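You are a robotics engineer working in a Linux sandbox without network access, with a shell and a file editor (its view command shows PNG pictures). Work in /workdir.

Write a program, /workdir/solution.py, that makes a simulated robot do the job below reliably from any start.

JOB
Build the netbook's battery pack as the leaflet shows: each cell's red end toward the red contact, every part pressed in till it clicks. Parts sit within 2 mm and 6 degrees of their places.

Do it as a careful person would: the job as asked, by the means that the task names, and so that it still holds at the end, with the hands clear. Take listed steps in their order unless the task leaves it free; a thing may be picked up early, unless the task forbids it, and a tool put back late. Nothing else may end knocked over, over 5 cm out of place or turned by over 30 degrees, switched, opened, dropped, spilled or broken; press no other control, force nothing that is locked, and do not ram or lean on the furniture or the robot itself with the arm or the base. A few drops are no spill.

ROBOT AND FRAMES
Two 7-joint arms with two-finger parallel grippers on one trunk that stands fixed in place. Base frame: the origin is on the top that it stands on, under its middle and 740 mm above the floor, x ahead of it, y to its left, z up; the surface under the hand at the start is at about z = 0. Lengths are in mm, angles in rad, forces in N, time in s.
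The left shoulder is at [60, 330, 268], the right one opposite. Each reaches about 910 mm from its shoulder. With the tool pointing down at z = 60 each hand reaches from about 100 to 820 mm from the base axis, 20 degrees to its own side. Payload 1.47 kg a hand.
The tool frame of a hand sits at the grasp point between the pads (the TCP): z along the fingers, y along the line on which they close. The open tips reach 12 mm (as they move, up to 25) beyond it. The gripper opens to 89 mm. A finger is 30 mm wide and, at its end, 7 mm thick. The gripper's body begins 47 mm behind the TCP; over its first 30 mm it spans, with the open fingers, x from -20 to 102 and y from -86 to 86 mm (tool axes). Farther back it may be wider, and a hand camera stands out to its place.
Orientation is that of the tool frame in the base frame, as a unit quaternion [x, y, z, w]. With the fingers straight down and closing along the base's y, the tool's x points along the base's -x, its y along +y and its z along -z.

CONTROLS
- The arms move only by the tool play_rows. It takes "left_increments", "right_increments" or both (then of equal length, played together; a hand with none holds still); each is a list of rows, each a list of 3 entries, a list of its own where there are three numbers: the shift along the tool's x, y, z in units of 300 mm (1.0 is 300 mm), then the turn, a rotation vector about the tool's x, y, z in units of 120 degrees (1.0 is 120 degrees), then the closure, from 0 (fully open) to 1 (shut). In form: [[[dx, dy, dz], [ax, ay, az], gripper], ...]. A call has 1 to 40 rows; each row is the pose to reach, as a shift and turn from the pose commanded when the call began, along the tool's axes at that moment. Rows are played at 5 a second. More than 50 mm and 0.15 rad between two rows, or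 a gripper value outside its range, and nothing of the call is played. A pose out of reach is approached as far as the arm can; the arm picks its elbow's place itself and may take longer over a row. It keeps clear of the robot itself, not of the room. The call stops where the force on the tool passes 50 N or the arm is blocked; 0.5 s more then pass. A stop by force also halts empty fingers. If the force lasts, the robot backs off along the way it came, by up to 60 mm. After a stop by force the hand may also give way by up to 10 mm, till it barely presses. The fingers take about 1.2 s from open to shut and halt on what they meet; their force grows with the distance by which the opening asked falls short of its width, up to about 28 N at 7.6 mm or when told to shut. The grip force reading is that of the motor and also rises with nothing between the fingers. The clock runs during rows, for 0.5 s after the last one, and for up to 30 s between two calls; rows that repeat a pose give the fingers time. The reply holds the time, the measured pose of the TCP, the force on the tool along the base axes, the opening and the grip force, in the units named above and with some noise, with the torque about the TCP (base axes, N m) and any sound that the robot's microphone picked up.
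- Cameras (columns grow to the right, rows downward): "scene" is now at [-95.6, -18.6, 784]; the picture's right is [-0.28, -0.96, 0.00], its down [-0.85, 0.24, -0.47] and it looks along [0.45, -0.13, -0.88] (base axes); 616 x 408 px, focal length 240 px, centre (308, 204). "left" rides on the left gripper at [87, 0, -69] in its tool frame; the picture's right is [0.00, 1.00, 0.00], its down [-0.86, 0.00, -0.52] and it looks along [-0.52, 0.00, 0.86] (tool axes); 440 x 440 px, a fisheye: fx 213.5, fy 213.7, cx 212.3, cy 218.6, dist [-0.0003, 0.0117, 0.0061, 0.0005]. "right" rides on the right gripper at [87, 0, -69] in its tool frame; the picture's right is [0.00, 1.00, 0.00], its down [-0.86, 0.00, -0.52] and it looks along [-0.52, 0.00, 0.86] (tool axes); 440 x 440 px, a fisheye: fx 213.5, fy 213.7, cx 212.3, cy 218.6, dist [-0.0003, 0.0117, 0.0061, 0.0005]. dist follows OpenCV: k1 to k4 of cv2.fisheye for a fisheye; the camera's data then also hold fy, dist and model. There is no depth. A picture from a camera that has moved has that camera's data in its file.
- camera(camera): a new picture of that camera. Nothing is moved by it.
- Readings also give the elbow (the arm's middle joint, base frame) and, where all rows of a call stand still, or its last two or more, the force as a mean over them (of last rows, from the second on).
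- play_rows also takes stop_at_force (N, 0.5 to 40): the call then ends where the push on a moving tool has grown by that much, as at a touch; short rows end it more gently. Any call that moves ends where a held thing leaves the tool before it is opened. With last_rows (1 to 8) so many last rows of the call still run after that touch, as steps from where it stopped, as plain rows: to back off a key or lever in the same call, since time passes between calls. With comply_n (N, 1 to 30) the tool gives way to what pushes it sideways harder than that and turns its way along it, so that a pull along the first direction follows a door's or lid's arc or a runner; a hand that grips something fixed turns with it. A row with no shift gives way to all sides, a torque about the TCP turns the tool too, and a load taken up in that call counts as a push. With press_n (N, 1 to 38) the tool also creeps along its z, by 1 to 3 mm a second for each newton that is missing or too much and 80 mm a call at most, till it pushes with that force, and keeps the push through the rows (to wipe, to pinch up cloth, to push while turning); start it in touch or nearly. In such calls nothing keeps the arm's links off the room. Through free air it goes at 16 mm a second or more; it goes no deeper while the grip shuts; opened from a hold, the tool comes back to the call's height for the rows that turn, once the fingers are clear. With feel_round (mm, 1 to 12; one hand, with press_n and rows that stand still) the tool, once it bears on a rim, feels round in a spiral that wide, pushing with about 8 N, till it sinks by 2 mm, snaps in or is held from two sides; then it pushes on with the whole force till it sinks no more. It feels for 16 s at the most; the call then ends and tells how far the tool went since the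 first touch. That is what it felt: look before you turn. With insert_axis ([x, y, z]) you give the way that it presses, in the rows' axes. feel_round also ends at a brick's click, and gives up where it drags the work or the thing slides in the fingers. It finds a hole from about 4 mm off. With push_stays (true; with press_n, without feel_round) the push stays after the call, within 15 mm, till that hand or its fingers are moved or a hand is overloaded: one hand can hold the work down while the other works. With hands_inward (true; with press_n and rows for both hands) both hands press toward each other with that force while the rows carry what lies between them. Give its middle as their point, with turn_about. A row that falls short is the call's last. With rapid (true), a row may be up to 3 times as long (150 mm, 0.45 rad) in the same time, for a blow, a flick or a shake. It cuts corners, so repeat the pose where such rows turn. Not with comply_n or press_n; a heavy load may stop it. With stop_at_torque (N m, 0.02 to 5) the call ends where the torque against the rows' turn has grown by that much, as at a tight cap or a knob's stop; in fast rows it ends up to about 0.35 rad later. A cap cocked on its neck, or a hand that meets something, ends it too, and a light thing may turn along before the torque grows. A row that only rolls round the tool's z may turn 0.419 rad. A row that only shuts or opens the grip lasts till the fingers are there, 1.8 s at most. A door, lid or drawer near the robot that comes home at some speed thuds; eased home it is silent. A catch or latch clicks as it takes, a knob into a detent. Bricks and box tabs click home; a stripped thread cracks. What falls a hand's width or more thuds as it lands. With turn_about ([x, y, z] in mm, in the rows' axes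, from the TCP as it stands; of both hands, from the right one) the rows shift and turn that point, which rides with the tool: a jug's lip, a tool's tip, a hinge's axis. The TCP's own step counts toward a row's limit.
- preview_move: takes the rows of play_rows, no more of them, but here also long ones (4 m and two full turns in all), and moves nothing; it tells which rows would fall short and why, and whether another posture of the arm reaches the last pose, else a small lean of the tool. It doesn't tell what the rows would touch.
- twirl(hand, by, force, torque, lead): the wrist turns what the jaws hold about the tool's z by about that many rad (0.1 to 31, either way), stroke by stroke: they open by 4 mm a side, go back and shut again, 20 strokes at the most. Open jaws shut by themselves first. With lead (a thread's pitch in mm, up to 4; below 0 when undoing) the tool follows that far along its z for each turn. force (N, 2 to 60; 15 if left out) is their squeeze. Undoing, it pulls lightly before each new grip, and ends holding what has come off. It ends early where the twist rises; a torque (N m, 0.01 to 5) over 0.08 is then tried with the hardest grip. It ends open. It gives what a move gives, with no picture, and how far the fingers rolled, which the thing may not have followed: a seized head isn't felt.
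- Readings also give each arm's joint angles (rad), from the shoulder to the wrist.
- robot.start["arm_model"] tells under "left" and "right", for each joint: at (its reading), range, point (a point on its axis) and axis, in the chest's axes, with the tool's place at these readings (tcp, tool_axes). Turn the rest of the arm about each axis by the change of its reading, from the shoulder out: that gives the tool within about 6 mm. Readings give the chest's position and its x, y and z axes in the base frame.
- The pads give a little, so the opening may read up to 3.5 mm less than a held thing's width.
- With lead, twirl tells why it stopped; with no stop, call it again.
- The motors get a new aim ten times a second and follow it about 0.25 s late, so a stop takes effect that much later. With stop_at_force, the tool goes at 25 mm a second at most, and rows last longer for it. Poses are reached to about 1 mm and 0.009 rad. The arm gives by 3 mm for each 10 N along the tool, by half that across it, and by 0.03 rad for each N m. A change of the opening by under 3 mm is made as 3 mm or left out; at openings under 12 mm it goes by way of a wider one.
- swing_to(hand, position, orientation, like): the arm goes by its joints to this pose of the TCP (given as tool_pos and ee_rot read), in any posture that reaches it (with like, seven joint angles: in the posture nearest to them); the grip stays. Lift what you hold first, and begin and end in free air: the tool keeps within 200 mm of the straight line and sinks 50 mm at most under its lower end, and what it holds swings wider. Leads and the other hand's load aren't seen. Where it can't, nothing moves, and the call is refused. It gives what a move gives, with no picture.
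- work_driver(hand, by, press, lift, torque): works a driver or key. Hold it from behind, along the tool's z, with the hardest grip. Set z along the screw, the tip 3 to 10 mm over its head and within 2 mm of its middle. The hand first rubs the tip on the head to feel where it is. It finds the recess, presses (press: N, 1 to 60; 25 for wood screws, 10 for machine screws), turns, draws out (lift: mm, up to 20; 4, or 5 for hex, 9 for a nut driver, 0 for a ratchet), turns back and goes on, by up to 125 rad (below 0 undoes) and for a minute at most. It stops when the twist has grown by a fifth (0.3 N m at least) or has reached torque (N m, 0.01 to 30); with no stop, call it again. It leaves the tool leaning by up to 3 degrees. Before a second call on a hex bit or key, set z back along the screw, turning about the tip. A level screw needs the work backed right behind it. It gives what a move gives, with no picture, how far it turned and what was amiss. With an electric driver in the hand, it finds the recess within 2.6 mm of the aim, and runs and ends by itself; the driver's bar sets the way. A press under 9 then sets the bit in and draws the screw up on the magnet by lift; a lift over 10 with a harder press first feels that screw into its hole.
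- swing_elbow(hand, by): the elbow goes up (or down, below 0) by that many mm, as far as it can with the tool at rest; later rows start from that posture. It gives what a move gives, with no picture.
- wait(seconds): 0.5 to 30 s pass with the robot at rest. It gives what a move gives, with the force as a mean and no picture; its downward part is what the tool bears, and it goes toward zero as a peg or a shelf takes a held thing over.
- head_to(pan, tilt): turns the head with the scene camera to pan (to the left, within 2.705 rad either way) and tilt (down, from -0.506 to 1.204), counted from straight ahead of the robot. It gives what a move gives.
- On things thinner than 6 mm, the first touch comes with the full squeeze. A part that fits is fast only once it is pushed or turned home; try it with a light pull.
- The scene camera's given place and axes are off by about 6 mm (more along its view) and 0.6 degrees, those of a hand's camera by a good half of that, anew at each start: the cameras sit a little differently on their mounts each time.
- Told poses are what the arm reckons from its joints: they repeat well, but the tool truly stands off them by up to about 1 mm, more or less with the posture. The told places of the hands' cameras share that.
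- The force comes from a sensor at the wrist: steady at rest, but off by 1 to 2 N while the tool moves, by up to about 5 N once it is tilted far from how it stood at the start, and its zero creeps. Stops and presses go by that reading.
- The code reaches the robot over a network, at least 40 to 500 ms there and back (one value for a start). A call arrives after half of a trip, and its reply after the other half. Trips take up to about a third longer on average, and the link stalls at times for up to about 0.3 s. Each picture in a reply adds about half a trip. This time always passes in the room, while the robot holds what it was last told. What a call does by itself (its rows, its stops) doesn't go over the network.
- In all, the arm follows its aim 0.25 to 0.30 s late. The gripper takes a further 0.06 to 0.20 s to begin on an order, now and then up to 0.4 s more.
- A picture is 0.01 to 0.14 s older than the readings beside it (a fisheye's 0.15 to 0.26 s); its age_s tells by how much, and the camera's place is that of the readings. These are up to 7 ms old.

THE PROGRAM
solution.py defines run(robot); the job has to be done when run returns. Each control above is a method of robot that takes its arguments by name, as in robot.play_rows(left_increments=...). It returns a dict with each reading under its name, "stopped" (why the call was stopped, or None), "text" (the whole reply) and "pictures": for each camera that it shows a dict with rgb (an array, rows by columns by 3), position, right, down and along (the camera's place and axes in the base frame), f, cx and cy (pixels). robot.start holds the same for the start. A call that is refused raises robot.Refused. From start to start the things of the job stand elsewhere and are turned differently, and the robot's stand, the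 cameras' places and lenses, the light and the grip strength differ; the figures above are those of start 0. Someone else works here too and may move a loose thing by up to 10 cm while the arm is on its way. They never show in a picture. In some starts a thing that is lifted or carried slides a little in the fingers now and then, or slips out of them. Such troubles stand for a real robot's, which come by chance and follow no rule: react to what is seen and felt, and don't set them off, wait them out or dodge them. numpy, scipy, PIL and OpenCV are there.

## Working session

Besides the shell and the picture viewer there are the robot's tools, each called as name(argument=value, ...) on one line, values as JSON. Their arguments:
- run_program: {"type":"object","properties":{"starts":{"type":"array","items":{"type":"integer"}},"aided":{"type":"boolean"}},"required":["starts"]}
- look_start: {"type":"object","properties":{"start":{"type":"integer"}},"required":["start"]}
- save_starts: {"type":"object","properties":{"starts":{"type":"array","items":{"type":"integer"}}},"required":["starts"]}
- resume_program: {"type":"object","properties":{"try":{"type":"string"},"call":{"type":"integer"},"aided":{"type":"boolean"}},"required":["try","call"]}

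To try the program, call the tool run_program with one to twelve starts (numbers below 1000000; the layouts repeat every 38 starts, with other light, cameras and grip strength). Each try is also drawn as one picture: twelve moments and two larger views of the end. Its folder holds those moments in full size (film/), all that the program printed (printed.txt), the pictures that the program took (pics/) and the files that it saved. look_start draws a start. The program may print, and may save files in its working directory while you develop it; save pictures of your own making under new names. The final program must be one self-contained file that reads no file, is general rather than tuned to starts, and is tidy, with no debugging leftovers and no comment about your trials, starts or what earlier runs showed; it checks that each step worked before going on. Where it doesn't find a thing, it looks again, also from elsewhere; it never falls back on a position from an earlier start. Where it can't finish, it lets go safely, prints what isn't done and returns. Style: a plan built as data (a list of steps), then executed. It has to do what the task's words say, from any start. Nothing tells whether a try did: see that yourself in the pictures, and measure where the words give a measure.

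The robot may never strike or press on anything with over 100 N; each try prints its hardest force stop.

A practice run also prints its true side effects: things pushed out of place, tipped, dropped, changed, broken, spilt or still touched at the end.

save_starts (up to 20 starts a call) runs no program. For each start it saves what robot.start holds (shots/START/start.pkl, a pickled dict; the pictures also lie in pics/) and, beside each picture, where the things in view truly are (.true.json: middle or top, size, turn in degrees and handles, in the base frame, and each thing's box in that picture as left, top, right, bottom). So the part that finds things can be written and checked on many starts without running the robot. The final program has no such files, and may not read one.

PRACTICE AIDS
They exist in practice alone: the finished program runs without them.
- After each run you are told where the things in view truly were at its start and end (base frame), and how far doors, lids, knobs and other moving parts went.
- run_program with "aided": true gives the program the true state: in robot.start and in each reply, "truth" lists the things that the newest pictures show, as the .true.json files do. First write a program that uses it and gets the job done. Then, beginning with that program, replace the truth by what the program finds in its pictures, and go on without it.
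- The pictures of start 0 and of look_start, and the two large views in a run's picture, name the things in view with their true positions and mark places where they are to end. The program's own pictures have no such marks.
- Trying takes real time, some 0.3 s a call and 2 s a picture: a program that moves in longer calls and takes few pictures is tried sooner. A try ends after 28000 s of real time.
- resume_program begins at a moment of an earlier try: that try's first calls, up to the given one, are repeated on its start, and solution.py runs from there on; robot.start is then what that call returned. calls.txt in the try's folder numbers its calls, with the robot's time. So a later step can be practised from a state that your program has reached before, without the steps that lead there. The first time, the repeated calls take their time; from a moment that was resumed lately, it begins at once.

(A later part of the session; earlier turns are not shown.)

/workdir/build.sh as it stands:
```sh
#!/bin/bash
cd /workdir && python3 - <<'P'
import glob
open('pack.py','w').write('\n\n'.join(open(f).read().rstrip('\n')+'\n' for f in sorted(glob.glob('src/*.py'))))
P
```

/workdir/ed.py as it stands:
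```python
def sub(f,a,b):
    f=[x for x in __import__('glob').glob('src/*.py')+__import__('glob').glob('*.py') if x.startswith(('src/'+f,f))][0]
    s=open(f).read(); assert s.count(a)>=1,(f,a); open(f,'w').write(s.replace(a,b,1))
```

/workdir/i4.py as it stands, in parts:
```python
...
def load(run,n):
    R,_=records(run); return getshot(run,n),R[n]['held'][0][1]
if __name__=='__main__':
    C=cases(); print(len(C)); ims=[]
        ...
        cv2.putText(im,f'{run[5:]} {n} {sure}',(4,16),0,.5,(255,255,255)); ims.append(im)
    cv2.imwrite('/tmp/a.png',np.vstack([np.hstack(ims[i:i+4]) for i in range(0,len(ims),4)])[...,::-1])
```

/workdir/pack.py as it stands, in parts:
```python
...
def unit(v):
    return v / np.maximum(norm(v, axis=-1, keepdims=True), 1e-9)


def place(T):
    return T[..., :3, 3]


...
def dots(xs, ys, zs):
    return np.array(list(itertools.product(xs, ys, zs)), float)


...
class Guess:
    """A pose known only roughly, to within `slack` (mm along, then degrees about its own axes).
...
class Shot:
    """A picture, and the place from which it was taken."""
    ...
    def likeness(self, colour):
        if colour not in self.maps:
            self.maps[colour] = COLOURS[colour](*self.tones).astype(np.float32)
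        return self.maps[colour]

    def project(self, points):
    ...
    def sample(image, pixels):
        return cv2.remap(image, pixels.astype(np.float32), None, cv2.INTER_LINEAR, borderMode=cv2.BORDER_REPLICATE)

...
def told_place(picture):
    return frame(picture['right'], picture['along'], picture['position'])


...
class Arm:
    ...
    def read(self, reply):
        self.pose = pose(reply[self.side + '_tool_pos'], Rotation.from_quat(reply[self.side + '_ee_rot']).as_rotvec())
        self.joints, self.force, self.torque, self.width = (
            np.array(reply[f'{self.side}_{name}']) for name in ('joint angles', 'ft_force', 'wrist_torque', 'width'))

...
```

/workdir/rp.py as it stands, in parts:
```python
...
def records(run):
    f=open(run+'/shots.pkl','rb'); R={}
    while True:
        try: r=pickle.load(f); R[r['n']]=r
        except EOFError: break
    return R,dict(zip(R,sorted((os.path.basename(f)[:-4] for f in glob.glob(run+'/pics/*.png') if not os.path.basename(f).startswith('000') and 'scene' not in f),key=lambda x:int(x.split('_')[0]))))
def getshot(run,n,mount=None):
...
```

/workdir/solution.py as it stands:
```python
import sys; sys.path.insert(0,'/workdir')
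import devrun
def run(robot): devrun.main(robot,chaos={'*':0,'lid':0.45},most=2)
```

View /workdir/runs/044_start202/ov0499_pick.jpg

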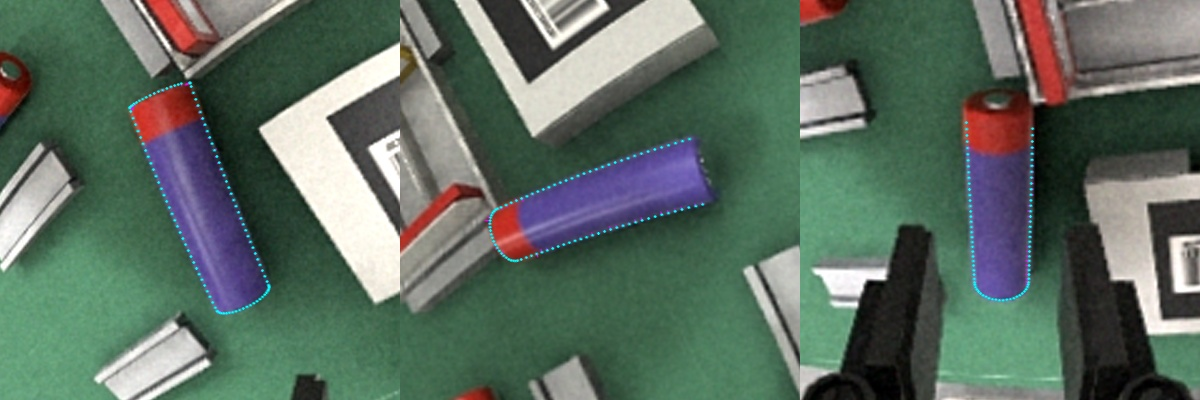

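```bash
cd /workdir; cat src/45_grips.py; sed -n 75,149p src/20_things.py; grep -h -B9 "SETBACK close_on the fingers met" runs/04[0-4]*/log.txt runs/039*/log.txt | grep -E "close_on (left|right)" | cut -c1-140
```

```text
# ------------------------------------------------------------------------------------- grips

BRUSH = 6.      # how much nearer to the leaflet than the arms the fingers may come: they may just touch it


@dataclass(eq=False)
class Grip:
    """A way to hold a part."""
    tool: np.ndarray    # the tool's pose in the part's frame
    width: float
    cost: float
    gap: float = 5.     # between each finger and the part, before they close

    def boxes(self):
        """The room that the gripper takes up while it closes, in the part's frame."""
        return self.tool @ np.concatenate([gripper(self.width)[:2], gripper(self.width + 2 * self.gap)])


def grips(kind, closing, approach, depths, shifts, pitches=(0,)):
    """Grips that close along one axis of a part and come in along another, rated by how much of it they cover."""
    size, across = np.array(kind.size), np.cross(closing, approach)
    width, found = abs(closing) @ size, []
    pad = dots(np.arange(0.5 - PAD / 2, PAD / 2), [0], tip(width) - np.arange(1.25, 20, 0.5))
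    for depth, shift, pitch, sign in itertools.product(depths, shifts, pitches, (1, -1)):
        tips = across * shift + approach * (depth - abs(approach) @ size / 2 - PAD / 2 * abs(np.sin(radians(pitch))))
        tool = frame(sign * across, approach, tips) @ spin(Y, sign * pitch) @ pose(-tip(width) * Z)
        area = (abs(carry(tool, pad)) < size / 2).all(1).sum() / 2
        if area > 14:
            found.append(Grip(tool, width, 60 / area + abs(pitch) / 40))
    return found


@cache
def seating_grips(kind):
    """The grips with which a part can be put into the shell: from above, by its faces."""
    reach = {CIRCUIT: 24, LID: 30, CELL: 16}.get(kind, 14)
    upright = grips(kind, Y, -Z, [kind.depth], np.arange(-reach, reach + 1, 2))
    return [Grip(turn @ g.tool, g.width, g.cost + (g.tool[0, 3] / reach) ** 2 * 2) for g in upright for turn in kind.turns]


def takeovers(kind, grip):
    """The seating grips that the other hand can take while this grip holds."""
    options = seating_grips(kind)
    room = clearance(np.array([g.boxes() for g in options]), grip.boxes(), 5)
    if room.max() < 1.5:
        raise Setback(f'the {kind.name} leaves the other hand no room')
    return [Grip(g.tool, g.width, g.cost + (5 - r) / 3) for g, r in zip(options, room) if r >= 1.5]


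@cache
def lifting_grips(kind):
    """The grips with which a thin part that lies can be lifted and handed over: by its ends or its edges."""
    length, thickness, _ = kind.size
    found = []
    for side in (Y, -Y):
        depths, pitches = thickness - np.array([0.3, 1.3, 2.5]), (0, 15, -15, 30, -30)
        found += grips(kind, Z, -side, depths, [s * d for s in (1, -1) for d in np.arange(18, length / 2 + 4, 3)], pitches)
        if length < OPEN - 15:
            found += grips(kind, X, -side, depths, np.arange(-15, 16, 3), pitches)
    useful = []
    for grip in found:
        with suppress(Setback):
            useful.append(Grip(grip.tool, grip.width, 1 + grip.cost + min(g.cost for g in takeovers(kind, grip))))
    return useful


@cache
def spare_grips(kind):
    """Grips that are only good for taking a part out of an awkward place and laying it down elsewhere."""
    found, size = [], np.array(kind.size)
    for closing, approach in itertools.product((X, Y, Z), (X, -X, Y, -Y, Z, -Z) if kind.thin else (-Z,)):
        width, height, breadth = closing @ size, abs(approach) @ size, abs(np.cross(closing, approach)) @ size
        if breadth and width < OPEN - 15:
            shifts = np.linspace(-1, 1, 7) * min(breadth / 4, 25) if breadth > 20 else range(-14, 15, 2)
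            depths = {min(depth, height - 0.3, 20) for depth in (height, 0.7 * height, 12 if kind is CELL else 6)}
            found += grips(kind, closing, approach, depths, shifts, range(-45, 46, 15))
    turns = kind.turns if kind is CELL else [np.eye(4)]
    return [Grip(turn @ g.tool, g.width, 7 + g.cost) for g in found for turn in turns]


def ways_to_pick(thing, bench):
    """The grips for which there is room where the thing is now, with their costs there."""
    kind, around, ways = thing.kind, bench.boxes([thing], BRUSH), []
    options = [g for g in seating_grips(kind) + spare_grips(kind) + (lifting_grips(kind) if kind.thin else [])
               if (thing.pose @ g.tool)[2, 2] < -0.7]
    around = around[[clearance(thing.box[None], b[None], 120) < 120 or i < 2 for i, b in enumerate(around)]]
    for gap in (5, 3, 1.5):
        options = [Grip(g.tool, g.width, g.cost, gap) for g in options]
        hands = thing.pose @ np.array([g.boxes() for g in options]).reshape(len(options), -1, 4, 4)
        under, beside = clearance(hands, around[:2], 4), clearance(hands, around[2:], 4)
        flank = np.minimum(beside, clearance(hands @ np.diag([1, 1, 0.5, 1]), around[1:2], 4))
        costs = (5 - gap) / 3 + 2 * ramp(flank, 2, 0) + 7 * np.maximum(-np.minimum(beside, under), 0)
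        ways += [Grip(g.tool, g.width, g.cost + cost + 2 * (1 + (thing.pose @ g.tool)[2, 2]), gap)
                 for g, cost, fits in zip(options, costs, (beside > -1) & (under > -1)) if fits]
        options = [g for g, cost in zip(options, costs) if cost > (5 - gap) / 3 + 0.6]
        if not options:
            break
    return ways


def ways_to_push(thing, bench):
    """Yields (pose, shift, cost) for the pushes with which the shut fingers can move a part away from what hems it in."""
    around, floor = bench.boxes([thing], BRUSH), bottom(thing.box)
    heading = frame(thing.pose[:3, 2 * (abs(thing.pose[2, 0]) > 0.7)], Z, (*thing.pose[:2, 3], floor + tip(0)))
    for face, aim, skew, (yaw, stand) in itertools.product(
            heading @ spin(Z, range(0, 360, 90)), (0, 0.8, -0.8), (0, 35, -35), ((0, PAD / 2 + 2), (90, 10))):
        depth, breadth = abs(inv(face) @ thing.box)[:2, :3].sum(1)
        way = (face @ spin(Z, skew))[:3, 0]
        for rise in (1.5, 4, 10):
            start = face @ pose((-depth - stand, aim * breadth, rise)) @ spin(Z, yaw) @ frame(X, -Z)
            path = pose(np.outer(range(0, 26, 5), way))[:, None] @ start @ gripper(0)
            if floor + rise < top(thing.box) - 2 and clearance(path, around, 1).min() > 0.5:
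                room = clearance(pose([20 * way]) @ thing.box, around[top(around) > floor + 2])
                yield from ((start @ turn, 25 * way, (rise - room) / 2 + abs(skew) / 35) for turn in spin(Z, [0, 180]))
                break


def resting_pose(kind, grip):
    """The pose over the ground in which a part is best let go: a thin one flat, or else leaning so that it falls flat."""
    ways = (spin(Y, [0, 45, -45])[:, None] @ spin(X, range(0, 360, 45))).reshape(-1, 4, 4) if kind.thin else kind.turns
    height = np.full(len(ways), 9.) if kind is CELL else -bottom(ways @ kind.box)
    fall = np.maximum(-bottom(ways[:, None] @ grip.boxes()).min(1) - height - 2, 0)
    best = ((ways @ grip.tool)[:, 2, 2] + fall / 10 + kind.thin * (abs(ways[:, 2, 2]) ** 3 + abs(ways[:, 2, 0]))).argmin()
    return pose((height + fall)[best] * Z) @ ways[best]

    @property
    def box(self):
        return self.pose @ self.kind.box

    @property
    def solid(self):
        """The box into which no other thing can reach; the lid is hollow."""
        return self.box @ box(-1, 1, -1, 1, 0.7 if self.kind is LID else -1, 1)


# The fixtures and the furniture, in the frame of the work board: on the table, under the board's middle.
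BOARD_TOP = 12.
BOARD = box(-150, 150, -380, 380, 0, BOARD_TOP)
NEST_MIDDLE = pose((-10, 0, 0))
NEST = NEST_MIDDLE @ np.array([box(s * 30, s * 37.7, -45.1, 45.1, 12, 20) for s in (1, -1)]
                              + [box(-22.1, 22.1, s * 117, s * 124.7, 12, 20) for s in (1, -1)])
HOLDERS = np.array([block((47.4, 12.8, 9), (75, y, 16.5)) for y in (170, 220, 270, 320)]
                   + [block((14.4, 117.4, 8.6), (-15, 245, 16.3)), block((14.4, 41.4, 8.6), (-85, 245, 16.3))])
CRADLES = np.array([block((20.6, 51.4, 8), (x, y, 16)) for x in (85, 10, -65) for y in (-195, -299.5)])
ROOM = np.array([box(-900, 900, -1500, 1500, -100, 0), BOARD,
                 box(380, 500, -1500, 1500, 0, 1500), box(-900, 900, 628, 700, 0, 1500),  # the walls
                 box(-900, 900, -900, -630, 0, 280)])                                  # the next bench
LEAF = spin(Y, 20) @ box(0, 0.1, -210, 210, 0, 282)     # the leaflet's face, from the middle of its foot
LEAFLET = np.array([pose((93, 0, 0)) @ spin(Z, turn) @ pose((-93, 0, 0)) @ spin(Y, 20) @ box(-3, 3, -215, 215, 0, 285)
                    for turn in (0, 180)])
POLE = np.array([box(-100, 80, -35, 35, 0, 125), box(-130, 0, -30, 30, 0, 900)])
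FEET = np.array([pose((60, y, 0)) @ spin(Z, turn) @ box(-radius, radius, -0.41 * radius, 0.41 * radius, 0, height)
                 for y in (330, -330) for radius, height in ((62, 10), (50, 160))      # the round bases of the arms
                 for turn in (0, 45, 90, 135)])
STRAYS = box(-900, 900, -900, 900, 0, 32)     # where a thing may lie that someone has moved
TRAY = np.array([box(-29.2, 29.2, -116, 116, 12, 23)]       # the shell from outside, in its own frame
                + [box(-25, 25, s * 110.5, s * 113.7, 12, 33.2) for s in (1, -1)])
SHELL = np.array([box(x0, x1, -116, 116, 12, z1) for x0, x1, z1 in  # its floor and walls
                  ((-29.2, 29.2, 14), (-29.2, -14.2, 23), (4.6, 6.9, 23), (25.8, 29.2, 23))] + [*TRAY[1:]])


def tops(boxes):
    """The top faces of upright boxes, as thin convex pieces."""
    return [corners(b @ box(-1, 1, -1, 1, 0.98, 1)) for b in boxes]


class Bench:
    """What is known of the scene."""

    def __init__(self):
        self.board = self.shell = self.leaflet = None
        self.things = []

    def furniture(self, brush=0.):
        """The table, the work board, and what stands round them; the leaflet is set back by `brush`."""
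        return np.array([*self.board @ ROOM, *self.leaflet @ pose(brush * X) @ LEAFLET, *POLE, *FEET])

    def clutter(self, but=()):
        """Everything that stands on the table or the work board."""
        loose = [t.box for t in self.things if t not in but]
        return np.array([*self.board @ np.concatenate([HOLDERS, CRADLES, NEST]), *self.shell @ SHELL, *loose])

    def boxes(self, but=(), brush=0.):
        return np.concatenate([self.furniture(brush), self.clutter(but)])

    def loose(self, kind):
        return [thing for thing in self.things if thing.kind is kind and not thing.seated]

    def ground(self, points, things=()):
        """The height of what is under the points: one of the things, the shell, the work board or the table."""
        return np.max([top(b) * (abs(carry(inv(b), points * (1, 1, 0) + b[2, 3] * Z)) < 1).all(-1)
                       for b in (self.board @ BOARD, self.shell @ TRAY[0], *(thing.box for thing in things))], 0)

    def region(self, middle, reach):
        """The part of the table round a point in which things can lie: (x0, x1, y0, y1)."""
        x, y = middle[:2]
        return max(x - reach, 20), min(x + reach, self.board[0, 3] + 350), y - reach, y + reach


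#443 788s close_on left w41.0 gap1.5 cost18.5 tool [0.0, 25.5, -5.1] x[0.0, 0.71, 0.71] z[0.0, -0.71, 0.71]
#463 818s close_on right w41.0 gap5 cost17.7 tool [0.0, 25.5, -5.1] x[0.0, 0.71, 0.71] z[0.0, -0.71, 0.71]
#508 889s close_on right w41.0 gap3 cost18.2 tool [0.0, 25.5, -5.1] x[0.0, 0.71, 0.71] z[0.0, -0.71, 0.71]
#538 936s close_on left w41.0 gap3 cost17.7 tool [0.0, 25.0, -0.3] x[0.0, -0.26, -0.97] z[0.0, -0.97, 0.26]
#558 975s close_on right w41.0 gap3 cost18.5 tool [0.0, 25.5, -5.1] x[0.0, 0.71, 0.71] z[0.0, -0.71, 0.71]
#620 1076s close_on left w41.0 gap3 cost17.5 tool [0.0, 25.0, -0.3] x[0.0, -0.26, -0.97] z[0.0, -0.97, 0.26]
#649 1123s close_on right w41.0 gap5 cost17.9 tool [0.0, 26.0, -0.3] x[0.0, -0.26, -0.97] z[0.0, -0.97, 0.26]
#709 1217s close_on left w41.0 gap3 cost17.5 tool [0.0, 25.5, -5.1] x[0.0, 0.71, 0.71] z[0.0, -0.71, 0.71]
#811 1386s close_on left w41.0 gap3 cost17.7 tool [0.0, 25.0, -0.3] x[0.0, -0.26, -0.97] z[0.0, -0.97, 0.26]
#879 1504s close_on left w41.0 gap5 cost16.9 tool [0.0, 25.0, -0.3] x[0.0, -0.26, -0.97] z[0.0, -0.97, 0.26]
#913 1561s close_on right w41.0 gap1.5 cost18.5 tool [0.0, 26.0, -0.3] x[0.0, -0.26, -0.97] z[0.0, -0.97, 0.26]
#981 1685s close_on left w41.0 gap1.5 cost17.9 tool [0.0, 25.5, -5.1] x[0.0, 0.71, 0.71] z[0.0, -0.71, 0.71]
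#436 778s close_on left w41.0 gap5 cost13.2 tool [0.0, 26.2, -3.1] x[0.0, -0.5, -0.87] z[0.0, -0.87, 0.5]
#454 814s close_on left w41.0 gap5 cost11.8 tool [0.0, 26.2, -3.1] x[0.0, -0.5, -0.87] z[0.0, -0.87, 0.5]
#473 853s close_on right w41.0 gap1.5 cost12.8 tool [0.0, 26.2, -3.1] x[0.0, -0.5, -0.87] z[0.0, -0.87, 0.5]
#519 957s close_on right w41.0 gap5 cost10.9 tool [0.0, 26.2, -3.1] x[0.0, -0.5, -0.87] z[0.0, -0.87, 0.5]
#545 1007s close_on left w41.0 gap5 cost13.5 tool [0.0, 26.2, -3.1] x[0.0, -0.5, -0.87] z[0.0, -0.87, 0.5]
#564 1040s close_on right w41.0 gap1.5 cost11.5 tool [0.0, 26.2, -3.1] x[0.0, -0.5, -0.87] z[0.0, -0.87, 0.5]
#612 1138s close_on right w41.0 gap3 cost10.9 tool [0.0, 26.2, -3.1] x[0.0, -0.5, -0.87] z[0.0, -0.87, 0.5]
#630 1172s close_on left w41.0 gap5 cost13.0 tool [0.0, 26.2, -3.1] x[0.0, -0.5, -0.87] z[0.0, -0.87, 0.5]
#657 1226s close_on right w41.0 gap5 cost10.5 tool [0.0, 26.2, -3.1] x[0.0, -0.5, -0.87] z[0.0, -0.87, 0.5]
#704 1330s close_on right w41.0 gap1.5 cost10.7 tool [0.0, 26.2, -3.1] x[0.0, -0.5, -0.87] z[0.0, -0.87, 0.5]
#723 1367s close_on left w41.0 gap1.5 cost15.5 tool [0.0, 25.5, -3.1] x[0.0, 0.71, 0.71] z[0.0, -0.71, 0.71]
#666 1113s close_on left w18.0 gap1.5 cost1.9 tool [8.0, 5.8, 21.6] x[1.0, 0.0, 0.0] z[0.0, -0.26, -0.97]
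#682 1144s close_on left w18.0 gap1.5 cost2.5 tool [12.0, 5.8, 21.6] x[1.0, 0.0, 0.0] z[0.0, -0.26, -0.97]
#597 1033s close_on left w65.0 gap5 cost7.4 tool [0.0, 3.4, 18.0] x[0.0, -0.97, -0.26] z[0.0, 0.26, -0.97]
#297 559s close_on left w41.0 gap3 cost7.4 tool [0.0, 24.2, -12.0] x[0.0, 0.0, -1.0] z[0.0, -1.0, 0.0]
#111 226s close_on left w34.0 gap5 cost3.7 tool [0.0, 24.7, -0.4] x[0.0, -0.26, -0.97] z[0.0, -0.97, 0.26]
#484 936s close_on right w18.0 gap5 cost0.3 tool [2.0, -5.8, 21.6] x[1.0, 0.0, 0.0] z[0.0, 0.26, -0.97]
#499 977s close_on right w18.0 gap5 cost0.5 tool [6.0, -5.8, 21.6] x[1.0, 0.0, 0.0] z[0.0, 0.26, -0.97]
#178 320s close_on left w41.0 gap5 cost6.3 tool [0.0, 24.2, 0.0] x[0.0, 0.0, 1.0] z[0.0, -1.0, 0.0]
#194 350s close_on left w41.0 gap5 cost5.6 tool [0.0, 24.2, 0.0] x[0.0, 0.0, 1.0] z[0.0, -1.0, 0.0]
```

```bash
cd /workdir; cat src/10_geometry.py; ./build.sh; python3 - <<'P'
import ast,re,collections
src=open('pack.py').read(); t=ast.parse(src)
names=collections.Counter(re.findall(r'[A-Za-z_]\w*',src))
defs=set()
for n in ast.walk(t):
    if isinstance(n,(ast.FunctionDef,ast.ClassDef)): defs.add(n.name)
    elif isinstance(n,(ast.Import,ast.ImportFrom)): defs|={a.asname or a.name for a in n.names}
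    elif isinstance(n,ast.Name) and isinstance(n.ctx,ast.Store): defs.add(n.id)
    elif isinstance(n,ast.Attribute) and isinstance(n.ctx,ast.Store): defs.add(n.attr)
    elif isinstance(n,ast.arg): defs.add(n.arg)
print('used once',[d for d in defs if names[d]<2])
for f in ast.walk(t):
    if isinstance(f,ast.FunctionDef):
        st={n.id for n in ast.walk(f) if isinstance(n,ast.Name) and isinstance(n.ctx,ast.Store)}|{a.arg for a in f.args.args}
        ld={n.id for n in ast.walk(f) if isinstance(n,ast.Name) and isinstance(n.ctx,ast.Load)}
        if st-ld-{'_','self'}: print(f.name,st-ld-{'_','self'})
print(sorted((len(l),i+1) for i,l in enumerate(src.split('\n')))[-8:])
print(re.findall(r'.*(?:truth|open\(|pickle|start \d|trial|debug).*',src))
P
```

```text
"""Builds the netbook's battery pack.

Poses are 4x4 matrices in the robot's base frame, in mm. A box is the matrix that maps the cube
[-1, 1]^3 onto it, so that it can be carried along by a pose like any other frame.
"""
import itertools
from contextlib import suppress
from dataclasses import dataclass
from functools import cache, partial

import cv2
import numpy as np
from numpy import radians
from numpy.linalg import inv, norm
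from scipy import ndimage
from scipy.spatial import ConvexHull
from scipy.spatial.transform import Rotation

X, Y, Z = np.eye(3)


class Setback(Exception):
    """Something did not go as planned; the step may be tried again."""


class Refusal(Setback):
    """The robot has refused a call."""


# ---------------------------------------------------------------------------------- geometry

def pose(shift=(0, 0, 0), turn=(0, 0, 0)):
    """Poses from shifts and rotation vectors."""
    shift, turn = np.broadcast_arrays(np.asarray(shift, float), np.asarray(turn, float))
    out = np.tile(np.eye(4), shift.shape[:-1] + (1, 1))
    out[..., :3, :3] = Rotation.from_rotvec(turn.reshape(-1, 3).copy()).as_matrix().reshape(shift.shape + (3,))
    out[..., :3, 3] = shift
    return out


def spin(axis, degrees):
    return pose(turn=np.multiply.outer(radians(degrees), axis))


def frame(x, z, at=(0, 0, 0)):
    """Poses whose z axis lies along z, and whose x axis lies as near to x as it can."""
    x, z, at = np.broadcast_arrays(x, unit(z), at)
    y = unit(np.cross(z, x))
    out = pose(at)
    out[..., :3, :3] = np.stack([np.cross(y, z), y, z], -1)
    return out


def unit(v):
    return v / np.maximum(norm(v, axis=-1, keepdims=True), 1e-9)


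def place(T):
    return T[..., :3, 3]


def carry(T, points):
    return points @ T[:3, :3].T + T[:3, 3]


def turn_of(T):
    return Rotation.from_matrix(T[:3, :3]).as_rotvec()


def offset(a, b):
    """The shift and the turn, along the base's axes, that take pose a to pose b."""
    return np.r_[place(b) - place(a), turn_of(b @ inv(a))]


def moved(T, by):
    """Pose T after such a shift and turn."""
    return pose(place(T) + by[:3], by[3:]) @ pose(-place(T)) @ T


def box(x0, x1, y0, y1, z0, z1):
    out = np.diag([abs(x1 - x0) / 2, abs(y1 - y0) / 2, abs(z1 - z0) / 2, 1])
    out[:3, 3] = (x0 + x1) / 2, (y0 + y1) / 2, (z0 + z1) / 2
    return out


def block(size, at=(0, 0, 0)):
    return pose(at) @ np.diag([*np.divide(size, 2), 1])


def corners(b):
    return carry(b, np.array(list(itertools.product((-1., 1.), repeat=3))))


def bottom(b):
    return b[..., 2, 3] - abs(b[..., 2, :3]).sum(-1)


def top(b):
    return b[..., 2, 3] + abs(b[..., 2, :3]).sum(-1)


def clearance(a, b, enough=20.):
    """The least gap between the boxes a (..., n) and b (..., m), counted up to `enough`."""
    size_a, size_b = norm(a[..., :3, :3], axis=-2), norm(b[..., :3, :3], axis=-2)
    axes_a, axes_b = a[..., :3, :3] / size_a[..., None, :], b[..., :3, :3] / size_b[..., None, :]
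    apart = place(a)[..., :, None, :] - place(b)[..., None, :, :]
    local = np.einsum('...nmi,...mij->...nmj', apart, axes_b)
    gap = norm(np.maximum(abs(local) - size_b[..., None, :, :], 0), axis=-1) - norm(size_a, axis=-1)[..., None]
    close = np.nonzero(gap < enough)
    ea, eb = (np.broadcast_to(e, gap.shape + (3, 3))[close].swapaxes(1, 2)
              for e in (a[..., :, None, :3, :3], b[..., None, :, :3, :3]))
    ways = unit(np.concatenate([ea, eb, np.cross(ea[:, :, None], eb[:, None]).reshape(-1, 9, 3)], 1))
    spans = abs(ways @ np.concatenate([ea, eb], 1).swapaxes(1, 2)).sum(-1)
    splits = abs(ways @ apart[close][..., None])[..., 0] - spans
    gap[close] = np.where(spans > 1e-3, splits, -np.inf).max(-1)
    return gap.min((-1, -2), initial=enough)


def crosses(starts, ends, boxes):
    """Which of the line segments pass through one of the boxes."""
    into = inv(boxes)
    a, b = (np.einsum('mij,...j->...mi', into[:, :3, :3], p) + into[:, :3, 3] for p in (starts, ends))
    way = np.where(abs(b - a) < 1e-9, 1e-9, b - a)
    low, high = (-1 - a) / way, (1 - a) / way
    enter, leave = np.minimum(low, high).max(-1), np.maximum(low, high).min(-1)
    return ((enter < leave) & (leave > 0) & (enter < 1)).any(-1)


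def ramp(value, low, high):
    return np.clip((value - low) / (high - low), 0, 1)
used once ['__post_init__', 'axes_a', 'run', 'torque']
clearance {'axes_a'}
[(123, 884), (123, 1223), (124, 616), (124, 1473), (125, 1091), (125, 1204), (127, 505), (127, 625)]
[]
```

```bash
cd /workdir; python3 - <<'P'
from ed import sub
sub('10','    axes_a, axes_b = a[..., :3, :3] / size_a[..., None, :], b[..., :3, :3] / size_b[..., None, :]\n','    axes_b = b[..., :3, :3] / size_b[..., None, :]\n')
sub('40','''        self.joints, self.force, self.torque, self.width = (
            np.array(reply[f'{self.side}_{name}']) for name in ('joint angles', 'ft_force', 'wrist_torque', 'width'))
''','''        self.joints, self.force, self.width = (
            np.array(reply[f'{self.side}_{name}']) for name in ('joint angles', 'ft_force', 'width'))
''')
P
./build.sh; grep -n "torque" pack.py; python3 -c "import pack" && cp pack.py solution.py && cp -r src src_v045 && md5sum solution.py
```

```text
050f525b973c7cbe614938d1d5c2e63e  solution.py
```

run_program(starts=[206,207,208,209,210,211,212,213,214,215])

```text
start 206: the program ran to its end; ended at 1826 s after 902 calls; force stops 0; side effects: none; picture: runs/045_start206/film.png
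truly, at the start (base frame, mm): black contact middle [280.0, 113.0, 15.0], turned -6.0 degrees; link contact middle [352.0, 146.0, 15.0], turned -95.0 degrees; link contact middle [351.0, 345.0, 11.0], turned 90.0 degrees; red contact middle [294.0, 277.0, 15.0], turned -140.0 degrees; lithium cell middle [406.0, -221.0, 21.0], turned 126.0 degrees; lithium cell middle [271.0, -417.0, 21.0], turned 161.0 degrees; lithium cell middle [310.0, -182.0, 21.0], turned 18.0 degrees; lithium cell middle [406.0, -337.0, 21.0], turned 77.0 degrees; lithium cell middle [112.0, -114.0, 15.0], turned -26.0 degrees; lithium cell middle [162.0, -145.0, 21.0], turned 179.0 degrees; protection board middle [258.0, 331.0, 15.0], turned 173.0 degrees; blade connector middle [141.0, 263.0, 15.0], turned 25.0 degrees; battery lid middle [390.0, -45.0, 19.0], turned -90.0 degrees; battery leaflet middle [560.0, -30.0, 133.0], turned -90.0 degrees; battery shell middle [280.0, -45.0, 23.0], turned -90.0 degrees; green work board middle [290.0, -45.0, 10.0], turned -90.0 degrees
truly, at the end (base frame, mm): black contact middle [286.0, 62.0, 24.0], turned -90.0 degrees; link contact middle [286.0, -9.0, 24.0], turned -90.0 degrees; link contact middle [286.0, -81.0, 24.0], turned 90.0 degrees; red contact middle [286.0, -152.0, 24.0], turned 89.0 degrees; lithium cell middle [275.0, -45.0, 23.0], turned -90.0 degrees; lithium cell middle [297.0, -45.0, 23.0], turned -90.0 degrees; lithium cell middle [275.0, -116.0, 23.0], turned -89.0 degrees; lithium cell middle [297.0, -116.0, 23.0], turned -90.0 degrees; lithium cell middle [275.0, 27.0, 23.0], turned -90.0 degrees; lithium cell middle [297.0, 27.0, 23.0], turned -90.0 degrees; battery lid middle [280.0, -45.0, 29.0], turned -90.0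 degrees
protection board: pressed in
blade connector: the fingers met something beside the blade connector
blade connector: the fingers met something beside the blade connector
blade connector: the fingers met something beside the blade connector
blade connector: the fingers met something beside the blade connector
blade connector: the left hand cannot get there
blade connector: pressed in
black contact: pressed in
red contact: pressed in
left link: pressed in
right link: the fingers missed the yellow contact
right link: pressed in
left back cell: pressed in
middle back cell: pressed in
right back cell: pressed in
left front cell: pressed in
middle front cell: pressed in
right front cell: pressed in
lid: pressed in

start 207: the program ran to its end; ended at 1328 s after 751 calls; force stops 0; side effects: none; picture: runs/045_start207/film.png
truly, at the start (base frame, mm): black contact middle [467.0, 249.0, 15.0], turned -64.0 degrees; link contact middle [381.0, 254.0, 15.0], turned 3.0 degrees; link contact middle [451.0, 360.0, 15.0], turned 158.0 degrees; red contact middle [335.0, 426.0, 15.0], turned 80.0 degrees; lithium cell middle [396.0, -106.0, 21.0], turned -112.0 degrees; lithium cell middle [454.0, -295.0, 21.0], turned 168.0 degrees; lithium cell middle [349.0, -140.0, 26.0], turned -90.0 degrees; lithium cell middle [294.0, -311.0, 21.0], turned 99.0 degrees; lithium cell middle [151.0, -162.0, 9.0], turned -19.0 degrees; lithium cell middle [169.0, -14.0, 9.0], turned -73.0 degrees; protection board middle [450.0, 435.0, 15.0], turned 2.0 degrees; blade connector middle [198.0, 169.0, 15.0], turned 103.0 degrees; battery lid middle [440.0, 55.0, 19.0], turned -90.0 degrees; battery shell middle [330.0, 55.0, 23.0], turned -90.0 degrees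; green work board middle [340.0, 55.0, 10.0], turned -90.0 degrees; battery leaflet middle [614.0, 46.0, 133.0], turned -89.0 degrees
truly, at the end (base frame, mm): battery lid middle [330.0, 55.0, 29.0], turned -90.0 degrees
protection board: pressed in
blade connector: pressed in
black contact: pressed in
red contact: pressed in
left link: pressed in
right link: the fingers missed the yellow contact
right link: pressed in
left back cell: the cell has been moved
left back cell: pressed in
middle back cell: pressed in
right back cell: pressed in
left front cell: pressed in
middle front cell: pressed in
right front cell: pressed in
lid: pressed in

start 208: the program ran to its end; ended at 1245 s after 710 calls; force stops 0; side effects: none; picture: runs/045_start208/film.png
truly, at the start (base frame, mm): black contact middle [380.0, 174.0, 15.0], turned -1.0 degrees; link contact middle [415.0, 175.0, 25.0], turned -90.0 degrees; link contact middle [409.0, 340.0, 13.0], turned 90.0 degrees; red contact middle [374.0, 280.0, 15.0], turned -23.0 degrees; lithium cell middle [457.0, -210.0, 21.0], turned -116.0 degrees; lithium cell middle [437.0, -380.0, 21.0], turned -163.0 degrees; lithium cell middle [344.0, -182.0, 21.0], turned -162.0 degrees; lithium cell middle [411.0, -483.0, 9.0], turned -180.0 degrees; lithium cell middle [239.0, 59.0, 21.0], turned -49.0 degrees; lithium cell middle [201.0, -204.0, 21.0], turned -8.0 degrees; protection board middle [300.0, 225.0, 15.0], turned 78.0 degrees; blade connector middle [193.0, 163.0, 15.0], turned 160.0 degrees; battery lid middle [440.0, -45.0, 19.0], turned -90.0 degrees; battery shell middle [330.0, -45.0, 23.0], turned -90.0 degrees; green work board middle [340.0, -45.0, 10.0], turned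 -90.0 degrees; battery leaflet middle [609.0, -41.0, 133.0], turned -91.0 degrees
truly, at the end (base frame, mm): black contact middle [335.0, 62.0, 24.0], turned 89.0 degrees; link contact middle [335.0, -9.0, 24.0], turned 91.0 degrees; link contact middle [335.0, -81.0, 24.0], turned 90.0 degrees; red contact middle [335.0, -152.0, 24.0], turned 90.0 degrees; lithium cell middle [324.0, 27.0, 23.0], turned -90.0 degrees; lithium cell middle [324.0, -45.0, 23.0], turned -90.0 degrees; lithium cell middle [324.0, -116.0, 23.0], turned -90.0 degrees; lithium cell middle [346.0, 26.0, 23.0], turned -90.0 degrees; lithium cell middle [346.0, -45.0, 23.0], turned -90.0 degrees; lithium cell middle [346.0, -117.0, 23.0], turned -90.0 degrees; battery lid middle [330.0, -45.0, 29.0], turned -90.0 degrees
protection board: pressed in
blade connector: pressed in
black contact: pressed in
red contact: pressed in
left link: pressed in
right link: pressed in
left back cell: pressed in
middle back cell: pressed in
right back cell: pressed in
left front cell: pressed in
middle front cell: pressed in
right front cell: pressed in
lid: pressed in

start 209: the program ran to its end; ended at 1452 s after 763 calls; force stops 0; side effects: none; picture: runs/045_start209/film.png
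truly, at the start (base frame, mm): black contact middle [384.0, 95.0, 15.0], turned 161.0 degrees; link contact middle [468.0, 223.0, 15.0], turned 42.0 degrees; link contact middle [486.0, 277.0, 15.0], turned 8.0 degrees; red contact middle [496.0, 364.0, 12.0], turned 0.0 degrees; lithium cell middle [465.0, -158.0, 21.0], turned 131.0 degrees; lithium cell middle [482.0, -369.0, 21.0], turned -42.0 degrees; lithium cell middle [319.0, -176.0, 21.0], turned 99.0 degrees; lithium cell middle [410.0, -225.0, 21.0], turned 152.0 degrees; lithium cell middle [223.0, -132.0, 21.0], turned 170.0 degrees; lithium cell middle [175.0, -261.0, 17.0], turned 172.0 degrees; protection board middle [300.0, 380.0, 15.0], turned -40.0 degrees; blade connector middle [215.0, 90.0, 15.0], turned 163.0 degrees; battery lid middle [440.0, 5.0, 19.0], turned -90.0 degrees; battery leaflet middle [605.0, 5.0, 133.0], turned -90.0 degrees; battery shell middle [330.0, 5.0, 23.0], turned -90.0 degrees; green work board middle [340.0, 5.0, 10.0], turned -90.0 degrees
truly, at the end (base frame, mm): battery lid middle [330.0, 5.0, 29.0], turned -90.0 degrees
protection board: pressed in
blade connector: pressed in
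black contact: pressed in
red contact: the red contact slipped out of the left hand
red contact: pressed in
left link: pressed in
right link: pressed in
left back cell: pressed in
middle back cell: pressed in
right back cell: pressed in
left front cell: pressed in
middle front cell: pressed in
right front cell: pressed in
lid: pressed in

start 210: the program ran to its end; ended at 1422 s after 724 calls; force stops 0; side effects: none; picture: runs/045_start210/film.png
truly, at the start (base frame, mm): black contact middle [383.0, 247.0, 15.0], turned -88.0 degrees; link contact middle [475.0, 214.0, 15.0], turned -113.0 degrees; link contact middle [440.0, 452.0, 3.0], turned 55.0 degrees; red contact middle [439.0, 343.0, 15.0], turned 68.0 degrees; lithium cell middle [424.0, -140.0, 26.0], turned -90.0 degrees; lithium cell middle [484.0, -218.0, 21.0], turned 116.0 degrees; lithium cell middle [349.0, -140.0, 26.0], turned -90.0 degrees; lithium cell middle [327.0, -286.0, 21.0], turned 103.0 degrees; lithium cell middle [225.0, -139.0, 21.0], turned 110.0 degrees; lithium cell middle [237.0, -288.0, 21.0], turned -66.0 degrees; protection board middle [348.0, 345.0, 15.0], turned -74.0 degrees; blade connector middle [196.0, 192.0, 15.0], turned 36.0 degrees; battery lid middle [440.0, 55.0, 19.0], turned -90.0 degrees; battery leaflet middle [605.0, 55.0, 133.0], turned -90.0 degrees; battery shell middle [330.0, 55.0, 23.0], turned -90.0 degrees; green work board middle [340.0, 55.0, 10.0], turned -90.0 degrees
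truly, at the end (base frame, mm): battery lid middle [330.0, 54.0, 29.0], turned -90.0 degrees
protection board: pressed in
blade connector: pressed in
black contact: pressed in
red contact: pressed in
left link: pressed in
right link: pressed in
left back cell: pressed in
middle back cell: pressed in
right back cell: pressed in
left front cell: pressed in
middle front cell: pressed in
right front cell: pressed in
lid: pressed in

start 211: the program ran to its end; ended at 1825 s after 898 calls; force stops 0; side effects: none; picture: runs/045_start211/film.png
truly, at the start (base frame, mm): black contact middle [302.0, 126.0, 15.0], turned 29.0 degrees; link contact middle [464.0, 142.0, 15.0], turned 46.0 degrees; link contact middle [489.0, 316.0, 15.0], turned -28.0 degrees; red contact middle [407.0, 296.0, 15.0], turned 77.0 degrees; lithium cell middle [424.0, -240.0, 26.0], turned -90.0 degrees; lithium cell middle [639.0, -411.0, 9.0], turned -91.0 degrees; lithium cell middle [383.0, -214.0, 21.0], turned -65.0 degrees; lithium cell middle [461.0, -320.0, 21.0], turned 107.0 degrees; lithium cell middle [162.0, 7.0, 15.0], turned -166.0 degrees; lithium cell middle [230.0, -325.0, 21.0], turned 174.0 degrees; protection board middle [329.0, 310.0, 15.0], turned -34.0 degrees; blade connector middle [248.0, -37.0, 15.0], turned -5.0 degrees; battery lid middle [440.0, -45.0, 19.0], turned -90.0 degrees; battery shell middle [330.0, -45.0, 23.0], turned -90.0 degrees; battery leaflet middle [613.0, -29.0, 133.0], turned -90.0 degrees; green work board middle [340.0, -45.0, 10.0], turned -90.0 degrees
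truly, at the end (base frame, mm): black contact middle [336.0, 62.0, 24.0], turned -90.0 degrees; link contact middle [336.0, -81.0, 24.0], turned 90.0 degrees; link contact middle [336.0, -9.0, 24.0], turned 90.0 degrees; red contact middle [335.0, -152.0, 24.0], turned -91.0 degrees; lithium cell middle [324.0, -116.0, 23.0], turned -90.0 degrees; lithium cell middle [347.0, 27.0, 23.0], turned -90.0 degrees; lithium cell middle [325.0, -45.0, 23.0], turned -90.0 degrees; lithium cell middle [347.0, -116.0, 23.0], turned -90.0 degrees; lithium cell middle [325.0, 27.0, 23.0], turned -90.0 degrees; lithium cell middle [347.0, -45.0, 23.0], turned -90.0 degrees; battery lid middle [330.0, -45.0, 29.0], turned -90.0 degrees
protection board: pressed in
blade connector: pressed in
black contact: pressed in
red contact: the red contact is no longer where it was
red contact: the fingers cannot get at the red contact
red contact: the fingers cannot get at the red contact
red contact: the red contact is no longer where it was
red contact: the red contact is no longer where it was
red contact: pressed in
left link: pressed in
right link: pressed in
left back cell: pressed in
middle back cell: pressed in
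right back cell: pressed in
left front cell: pressed in
middle front cell: pressed in
right front cell: pressed in
lid: pressed in

start 212: the program ran to its end; ended at 1339 s after 735 calls; force stops 0; side effects: none; picture: runs/045_start212/film.png
truly, at the start (base frame, mm): black contact middle [296.0, 15.0, 15.0], turned -108.0 degrees; link contact middle [437.0, -44.0, 15.0], turned 8.0 degrees; link contact middle [454.0, 160.0, 3.0], turned 135.0 degrees; red contact middle [390.0, 218.0, 15.0], turned -87.0 degrees; lithium cell middle [375.0, -321.0, 26.0], turned -92.0 degrees; lithium cell middle [241.0, -385.0, 21.0], turned -157.0 degrees; lithium cell middle [346.0, -342.0, 21.0], turned 111.0 degrees; lithium cell middle [320.0, -521.0, 21.0], turned 130.0 degrees; lithium cell middle [158.0, -138.0, 21.0], turned 2.0 degrees; lithium cell middle [179.0, -484.0, 21.0], turned -29.0 degrees; protection board middle [260.0, 195.0, 15.0], turned -36.0 degrees; blade connector middle [116.0, 127.0, 3.0], turned 56.0 degrees; battery lid middle [359.0, -139.0, 19.0], turned -88.0 degrees; battery leaflet middle [555.0, -145.0, 133.0], turned -90.0 degrees; battery shell middle [280.0, -145.0, 23.0], turned -90.0 degrees; green work board middle [290.0, -145.0, 10.0], turned -90.0 degrees
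truly, at the end (base frame, mm): black contact middle [285.0, -37.0, 24.0], turned -90.0 degrees; link contact middle [286.0, -109.0, 24.0], turned 91.0 degrees; link contact middle [286.0, -180.0, 24.0], turned -90.0 degrees; red contact middle [286.0, -252.0, 24.0], turned 90.0 degrees; lithium cell middle [275.0, -145.0, 23.0], turned -90.0 degrees; lithium cell middle [274.0, -73.0, 23.0], turned -90.0 degrees; lithium cell middle [275.0, -216.0, 23.0], turned -90.0 degrees; lithium cell middle [297.0, -73.0, 23.0], turned -90.0 degrees; lithium cell middle [297.0, -145.0, 23.0], turned -89.0 degrees; lithium cell middle [297.0, -216.0, 23.0], turned -90.0 degrees; battery lid middle [280.0, -145.0, 29.0], turned -90.0 degrees; battery leaflet middle [555.0, -145.0, 133.0], turned -90.0 degrees; battery shell middle [280.0, -145.0, 23.0], turned -90.0 degrees
protection board: pressed in
blade connector: pressed in
black contact: pressed in
red contact: pressed in
left link: pressed in
right link: pressed in
left back cell: pressed in
middle back cell: pressed in
right back cell: the right hand cannot get there
right back cell: the right hand cannot get there
right back cell: the right hand cannot get there
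right back cell: pressed in
left front cell: pressed in
middle front cell: the cell has to be turned round
middle front cell: pressed in
right front cell: pressed in
lid: pressed in

start 213: the program ran to its end; ended at 1221 s after 737 calls; force stops 0; side effects: none; picture: runs/045_start213/film.png
truly, at the start (base frame, mm): black contact middle [292.0, -234.0, 15.0], turned -90.0 degrees; link contact middle [247.0, 93.0, 15.0], turned -46.0 degrees; link contact middle [451.0, 246.0, 3.0], turned 104.0 degrees; red contact middle [436.0, 187.0, 15.0], turned -8.0 degrees; lithium cell middle [415.0, -310.0, 21.0], turned -59.0 degrees; lithium cell middle [429.0, -408.0, 21.0], turned -79.0 degrees; lithium cell middle [299.0, -290.0, 26.0], turned -90.0 degrees; lithium cell middle [266.0, -416.0, 21.0], turned -62.0 degrees; lithium cell middle [158.0, -258.0, 21.0], turned 167.0 degrees; lithium cell middle [225.0, -321.0, 25.0], turned -94.0 degrees; protection board middle [349.0, 277.0, 15.0], turned 135.0 degrees; blade connector middle [163.0, -18.0, 15.0], turned -125.0 degrees; battery lid middle [390.0, -95.0, 19.0], turned -90.0 degrees; battery leaflet middle [555.0, -95.0, 133.0], turned -90.0 degrees; battery shell middle [280.0, -95.0, 23.0], turned -90.0 degrees; green work board middle [290.0, -95.0, 10.0], turned -90.0 degrees
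truly, at the end (base frame, mm): black contact middle [285.0, 12.0, 24.0], turned -89.0 degrees; link contact middle [285.0, -59.0, 24.0], turned -89.0 degrees; link contact middle [286.0, -131.0, 24.0], turned -89.0 degrees; red contact middle [286.0, -202.0, 24.0], turned 90.0 degrees; lithium cell middle [297.0, -95.0, 23.0], turned -90.0 degrees; lithium cell middle [297.0, -166.0, 23.0], turned -90.0 degrees; lithium cell middle [296.0, -23.0, 23.0], turned -89.0 degrees; lithium cell middle [275.0, -166.0, 23.0], turned -90.0 degrees; lithium cell middle [274.0, -23.0, 23.0], turned -90.0 degrees; lithium cell middle [274.0, -95.0, 23.0], turned -90.0 degrees; battery lid middle [280.0, -95.0, 29.0], turned -90.0 degrees
protection board: pressed in
blade connector: pressed in
black contact: pressed in
red contact: pressed in
left link: pressed in
right link: pressed in
left back cell: pressed in
middle back cell: pressed in
right back cell: pressed in
left front cell: pressed in
middle front cell: pressed in
right front cell: pressed in
lid: pressed in

start 214: the program ran to its end; ended at 1258 s after 769 calls; force stops 0; side effects: none; picture: runs/045_start214/film.png
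truly, at the start (base frame, mm): black contact middle [365.0, 205.0, 15.0], turned -52.0 degrees; link contact middle [471.0, 234.0, 15.0], turned -154.0 degrees; link contact middle [469.0, 337.0, 15.0], turned 133.0 degrees; red contact middle [293.0, 356.0, 15.0], turned -82.0 degrees; lithium cell middle [387.0, -77.0, 21.0], turned 89.0 degrees; lithium cell middle [425.0, -294.0, 21.0], turned 32.0 degrees; lithium cell middle [310.0, -161.0, 21.0], turned 87.0 degrees; lithium cell middle [456.0, -193.0, 21.0], turned 65.0 degrees; lithium cell middle [165.0, -144.0, 16.0], turned 18.0 degrees; lithium cell middle [245.0, -33.0, 21.0], turned 135.0 degrees; protection board middle [413.0, 303.0, 15.0], turned 167.0 degrees; blade connector middle [176.0, 78.0, 10.0], turned 160.0 degrees; battery lid middle [440.0, 55.0, 19.0], turned -90.0 degrees; battery shell middle [330.0, 55.0, 23.0], turned -90.0 degrees; green work board middle [340.0, 55.0, 10.0], turned -90.0 degrees; battery leaflet middle [610.0, 57.0, 133.0], turned -89.0 degrees
truly, at the end (base frame, mm): battery lid middle [330.0, 55.0, 29.0], turned -90.0 degrees
protection board: pressed in
blade connector: the hands find no place to meet
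blade connector: the hands find no place to meet
blade connector: the hands find no place to meet
blade connector: pressed in
black contact: the black contact leaves the other hand no room
black contact: pressed in
red contact: pressed in
left link: pressed in
right link: pressed in
left back cell: pressed in
middle back cell: pressed in
right back cell: pressed in
left front cell: pressed in
middle front cell: pressed in
right front cell: pressed in
lid: pressed in

start 215: the program ran to its end; ended at 1224 s after 734 calls; force stops 0; side effects: none; picture: runs/045_start215/film.png
truly, at the start (base frame, mm): black contact middle [435.0, 197.0, 15.0], turned -12.0 degrees; link contact middle [365.0, 225.0, 25.0], turned -90.0 degrees; link contact middle [326.0, 264.0, 15.0], turned -165.0 degrees; red contact middle [279.0, 352.0, 15.0], turned -83.0 degrees; lithium cell middle [399.0, -154.0, 21.0], turned -179.0 degrees; lithium cell middle [414.0, -318.0, 21.0], turned -70.0 degrees; lithium cell middle [404.0, -212.0, 21.0], turned 48.0 degrees; lithium cell middle [315.0, -358.0, 21.0], turned 44.0 degrees; lithium cell middle [189.0, -215.0, 21.0], turned -33.0 degrees; lithium cell middle [227.0, -356.0, 21.0], turned 96.0 degrees; protection board middle [373.0, 367.0, 15.0], turned -1.0 degrees; blade connector middle [207.0, 179.0, 15.0], turned 149.0 degrees; battery lid middle [390.0, 5.0, 19.0], turned -90.0 degrees; battery leaflet middle [556.0, 74.0, 133.0], turned -90.0 degrees; battery shell middle [280.0, 5.0, 23.0], turned -90.0 degrees; green work board middle [290.0, 5.0, 10.0], turned -90.0 degrees
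truly, at the end (base frame, mm): battery lid middle [280.0, 5.0, 29.0], turned -90.0 degrees
protection board: pressed in
blade connector: pressed in
black contact: pressed in
red contact: pressed in
left link: pressed in
right link: pressed in
left back cell: pressed in
middle back cell: pressed in
right back cell: pressed in
left front cell: pressed in
middle front cell: pressed in
right front cell: pressed in
lid: pressed in
```

```bash
cd /workdir; export OMP_NUM_THREADS=1; ls runs/045_start207 runs/045_start207/film; tail -5 runs/045_start207/calls.txt | cut -c1-200; cat > v1.py <<'P'
"rectified top views of the filled shell (before the lid) from a run's own pictures"
import sys,glob,json,os,re
from pack import *
def topview(run,shell):
    best=None
    for f in sorted(glob.glob(run+'/pics/*.png'),key=lambda x:int(os.path.basename(x).split('_')[0]))[-7:]:
        if 'scene' in f: continue
        p=json.load(open(f[:-4]+'.json')); p['rgb']=cv2.imread(f)[...,::-1].copy()
        s=Shot(p,told_place(p),Guess(np.eye(4),()),[]); xs=np.arange(45,-45,-1/3); ys=np.arange(125,-125,-1/3)
        P=dots(xs+shell[0],ys+shell[1],[28]).reshape(len(xs),len(ys),3); pix=s.project(P)
        cell=s.sample(s.likeness('cell'),pix)[45:-45].mean(); steep=unit(place(s.camera)-P.mean((0,1)))[2]
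        im=cv2.remap(p['rgb'],pix.astype(np.float32),None,cv2.INTER_CUBIC)
        score=cell*steep**2
        if best is None or score>best[0]: best=(score,im,os.path.basename(f))
    im=np.clip(best[1]*1.25,0,255).astype(np.uint8); cv2.putText(im,os.path.basename(run)+' '+best[2],(4,16),0,.55,(255,255,0),1,cv2.LINE_AA); return im
if __name__=='__main__':
    ims=[topview('runs/'+a.split(':')[0],eval(a.split(':')[1])) for a in sys.argv[1:]]
    ims+=[0*ims[0]]*(len(ims)%2)
    cv2.imwrite('/tmp/a.png',np.vstack([np.hstack(ims[i:i+2]) for i in range(0,len(ims),2)])[...,::-1])
P
python3 v1.py 045_start206:280,-45 045_start207:330,55 045_start208:330,-45 045_start209:330,5 045_start210:330,55 045_start211:330,-45 045_start212:280,-145 045_start213:280,-95 045_start214:330,55 045_start215:280,5
```

```text
runs/045_start207:
calls.txt
film
film.png
pics
printed.txt
solution.py

runs/045_start207/film:
00_0s.png
01_38s.png
02_80s.png
03_156s.png
04_226s.png
05_317s.png
06_453s.png
07_621s.png
08_855s.png
09_1001s.png
10_1174s.png
11_1328s.png
747 1318.8 s play_rows
748 1319.7 s play_rows
749 1321.5 s play_rows
750 1325.1 s swing_to
751 1328.1 s swing_to
```

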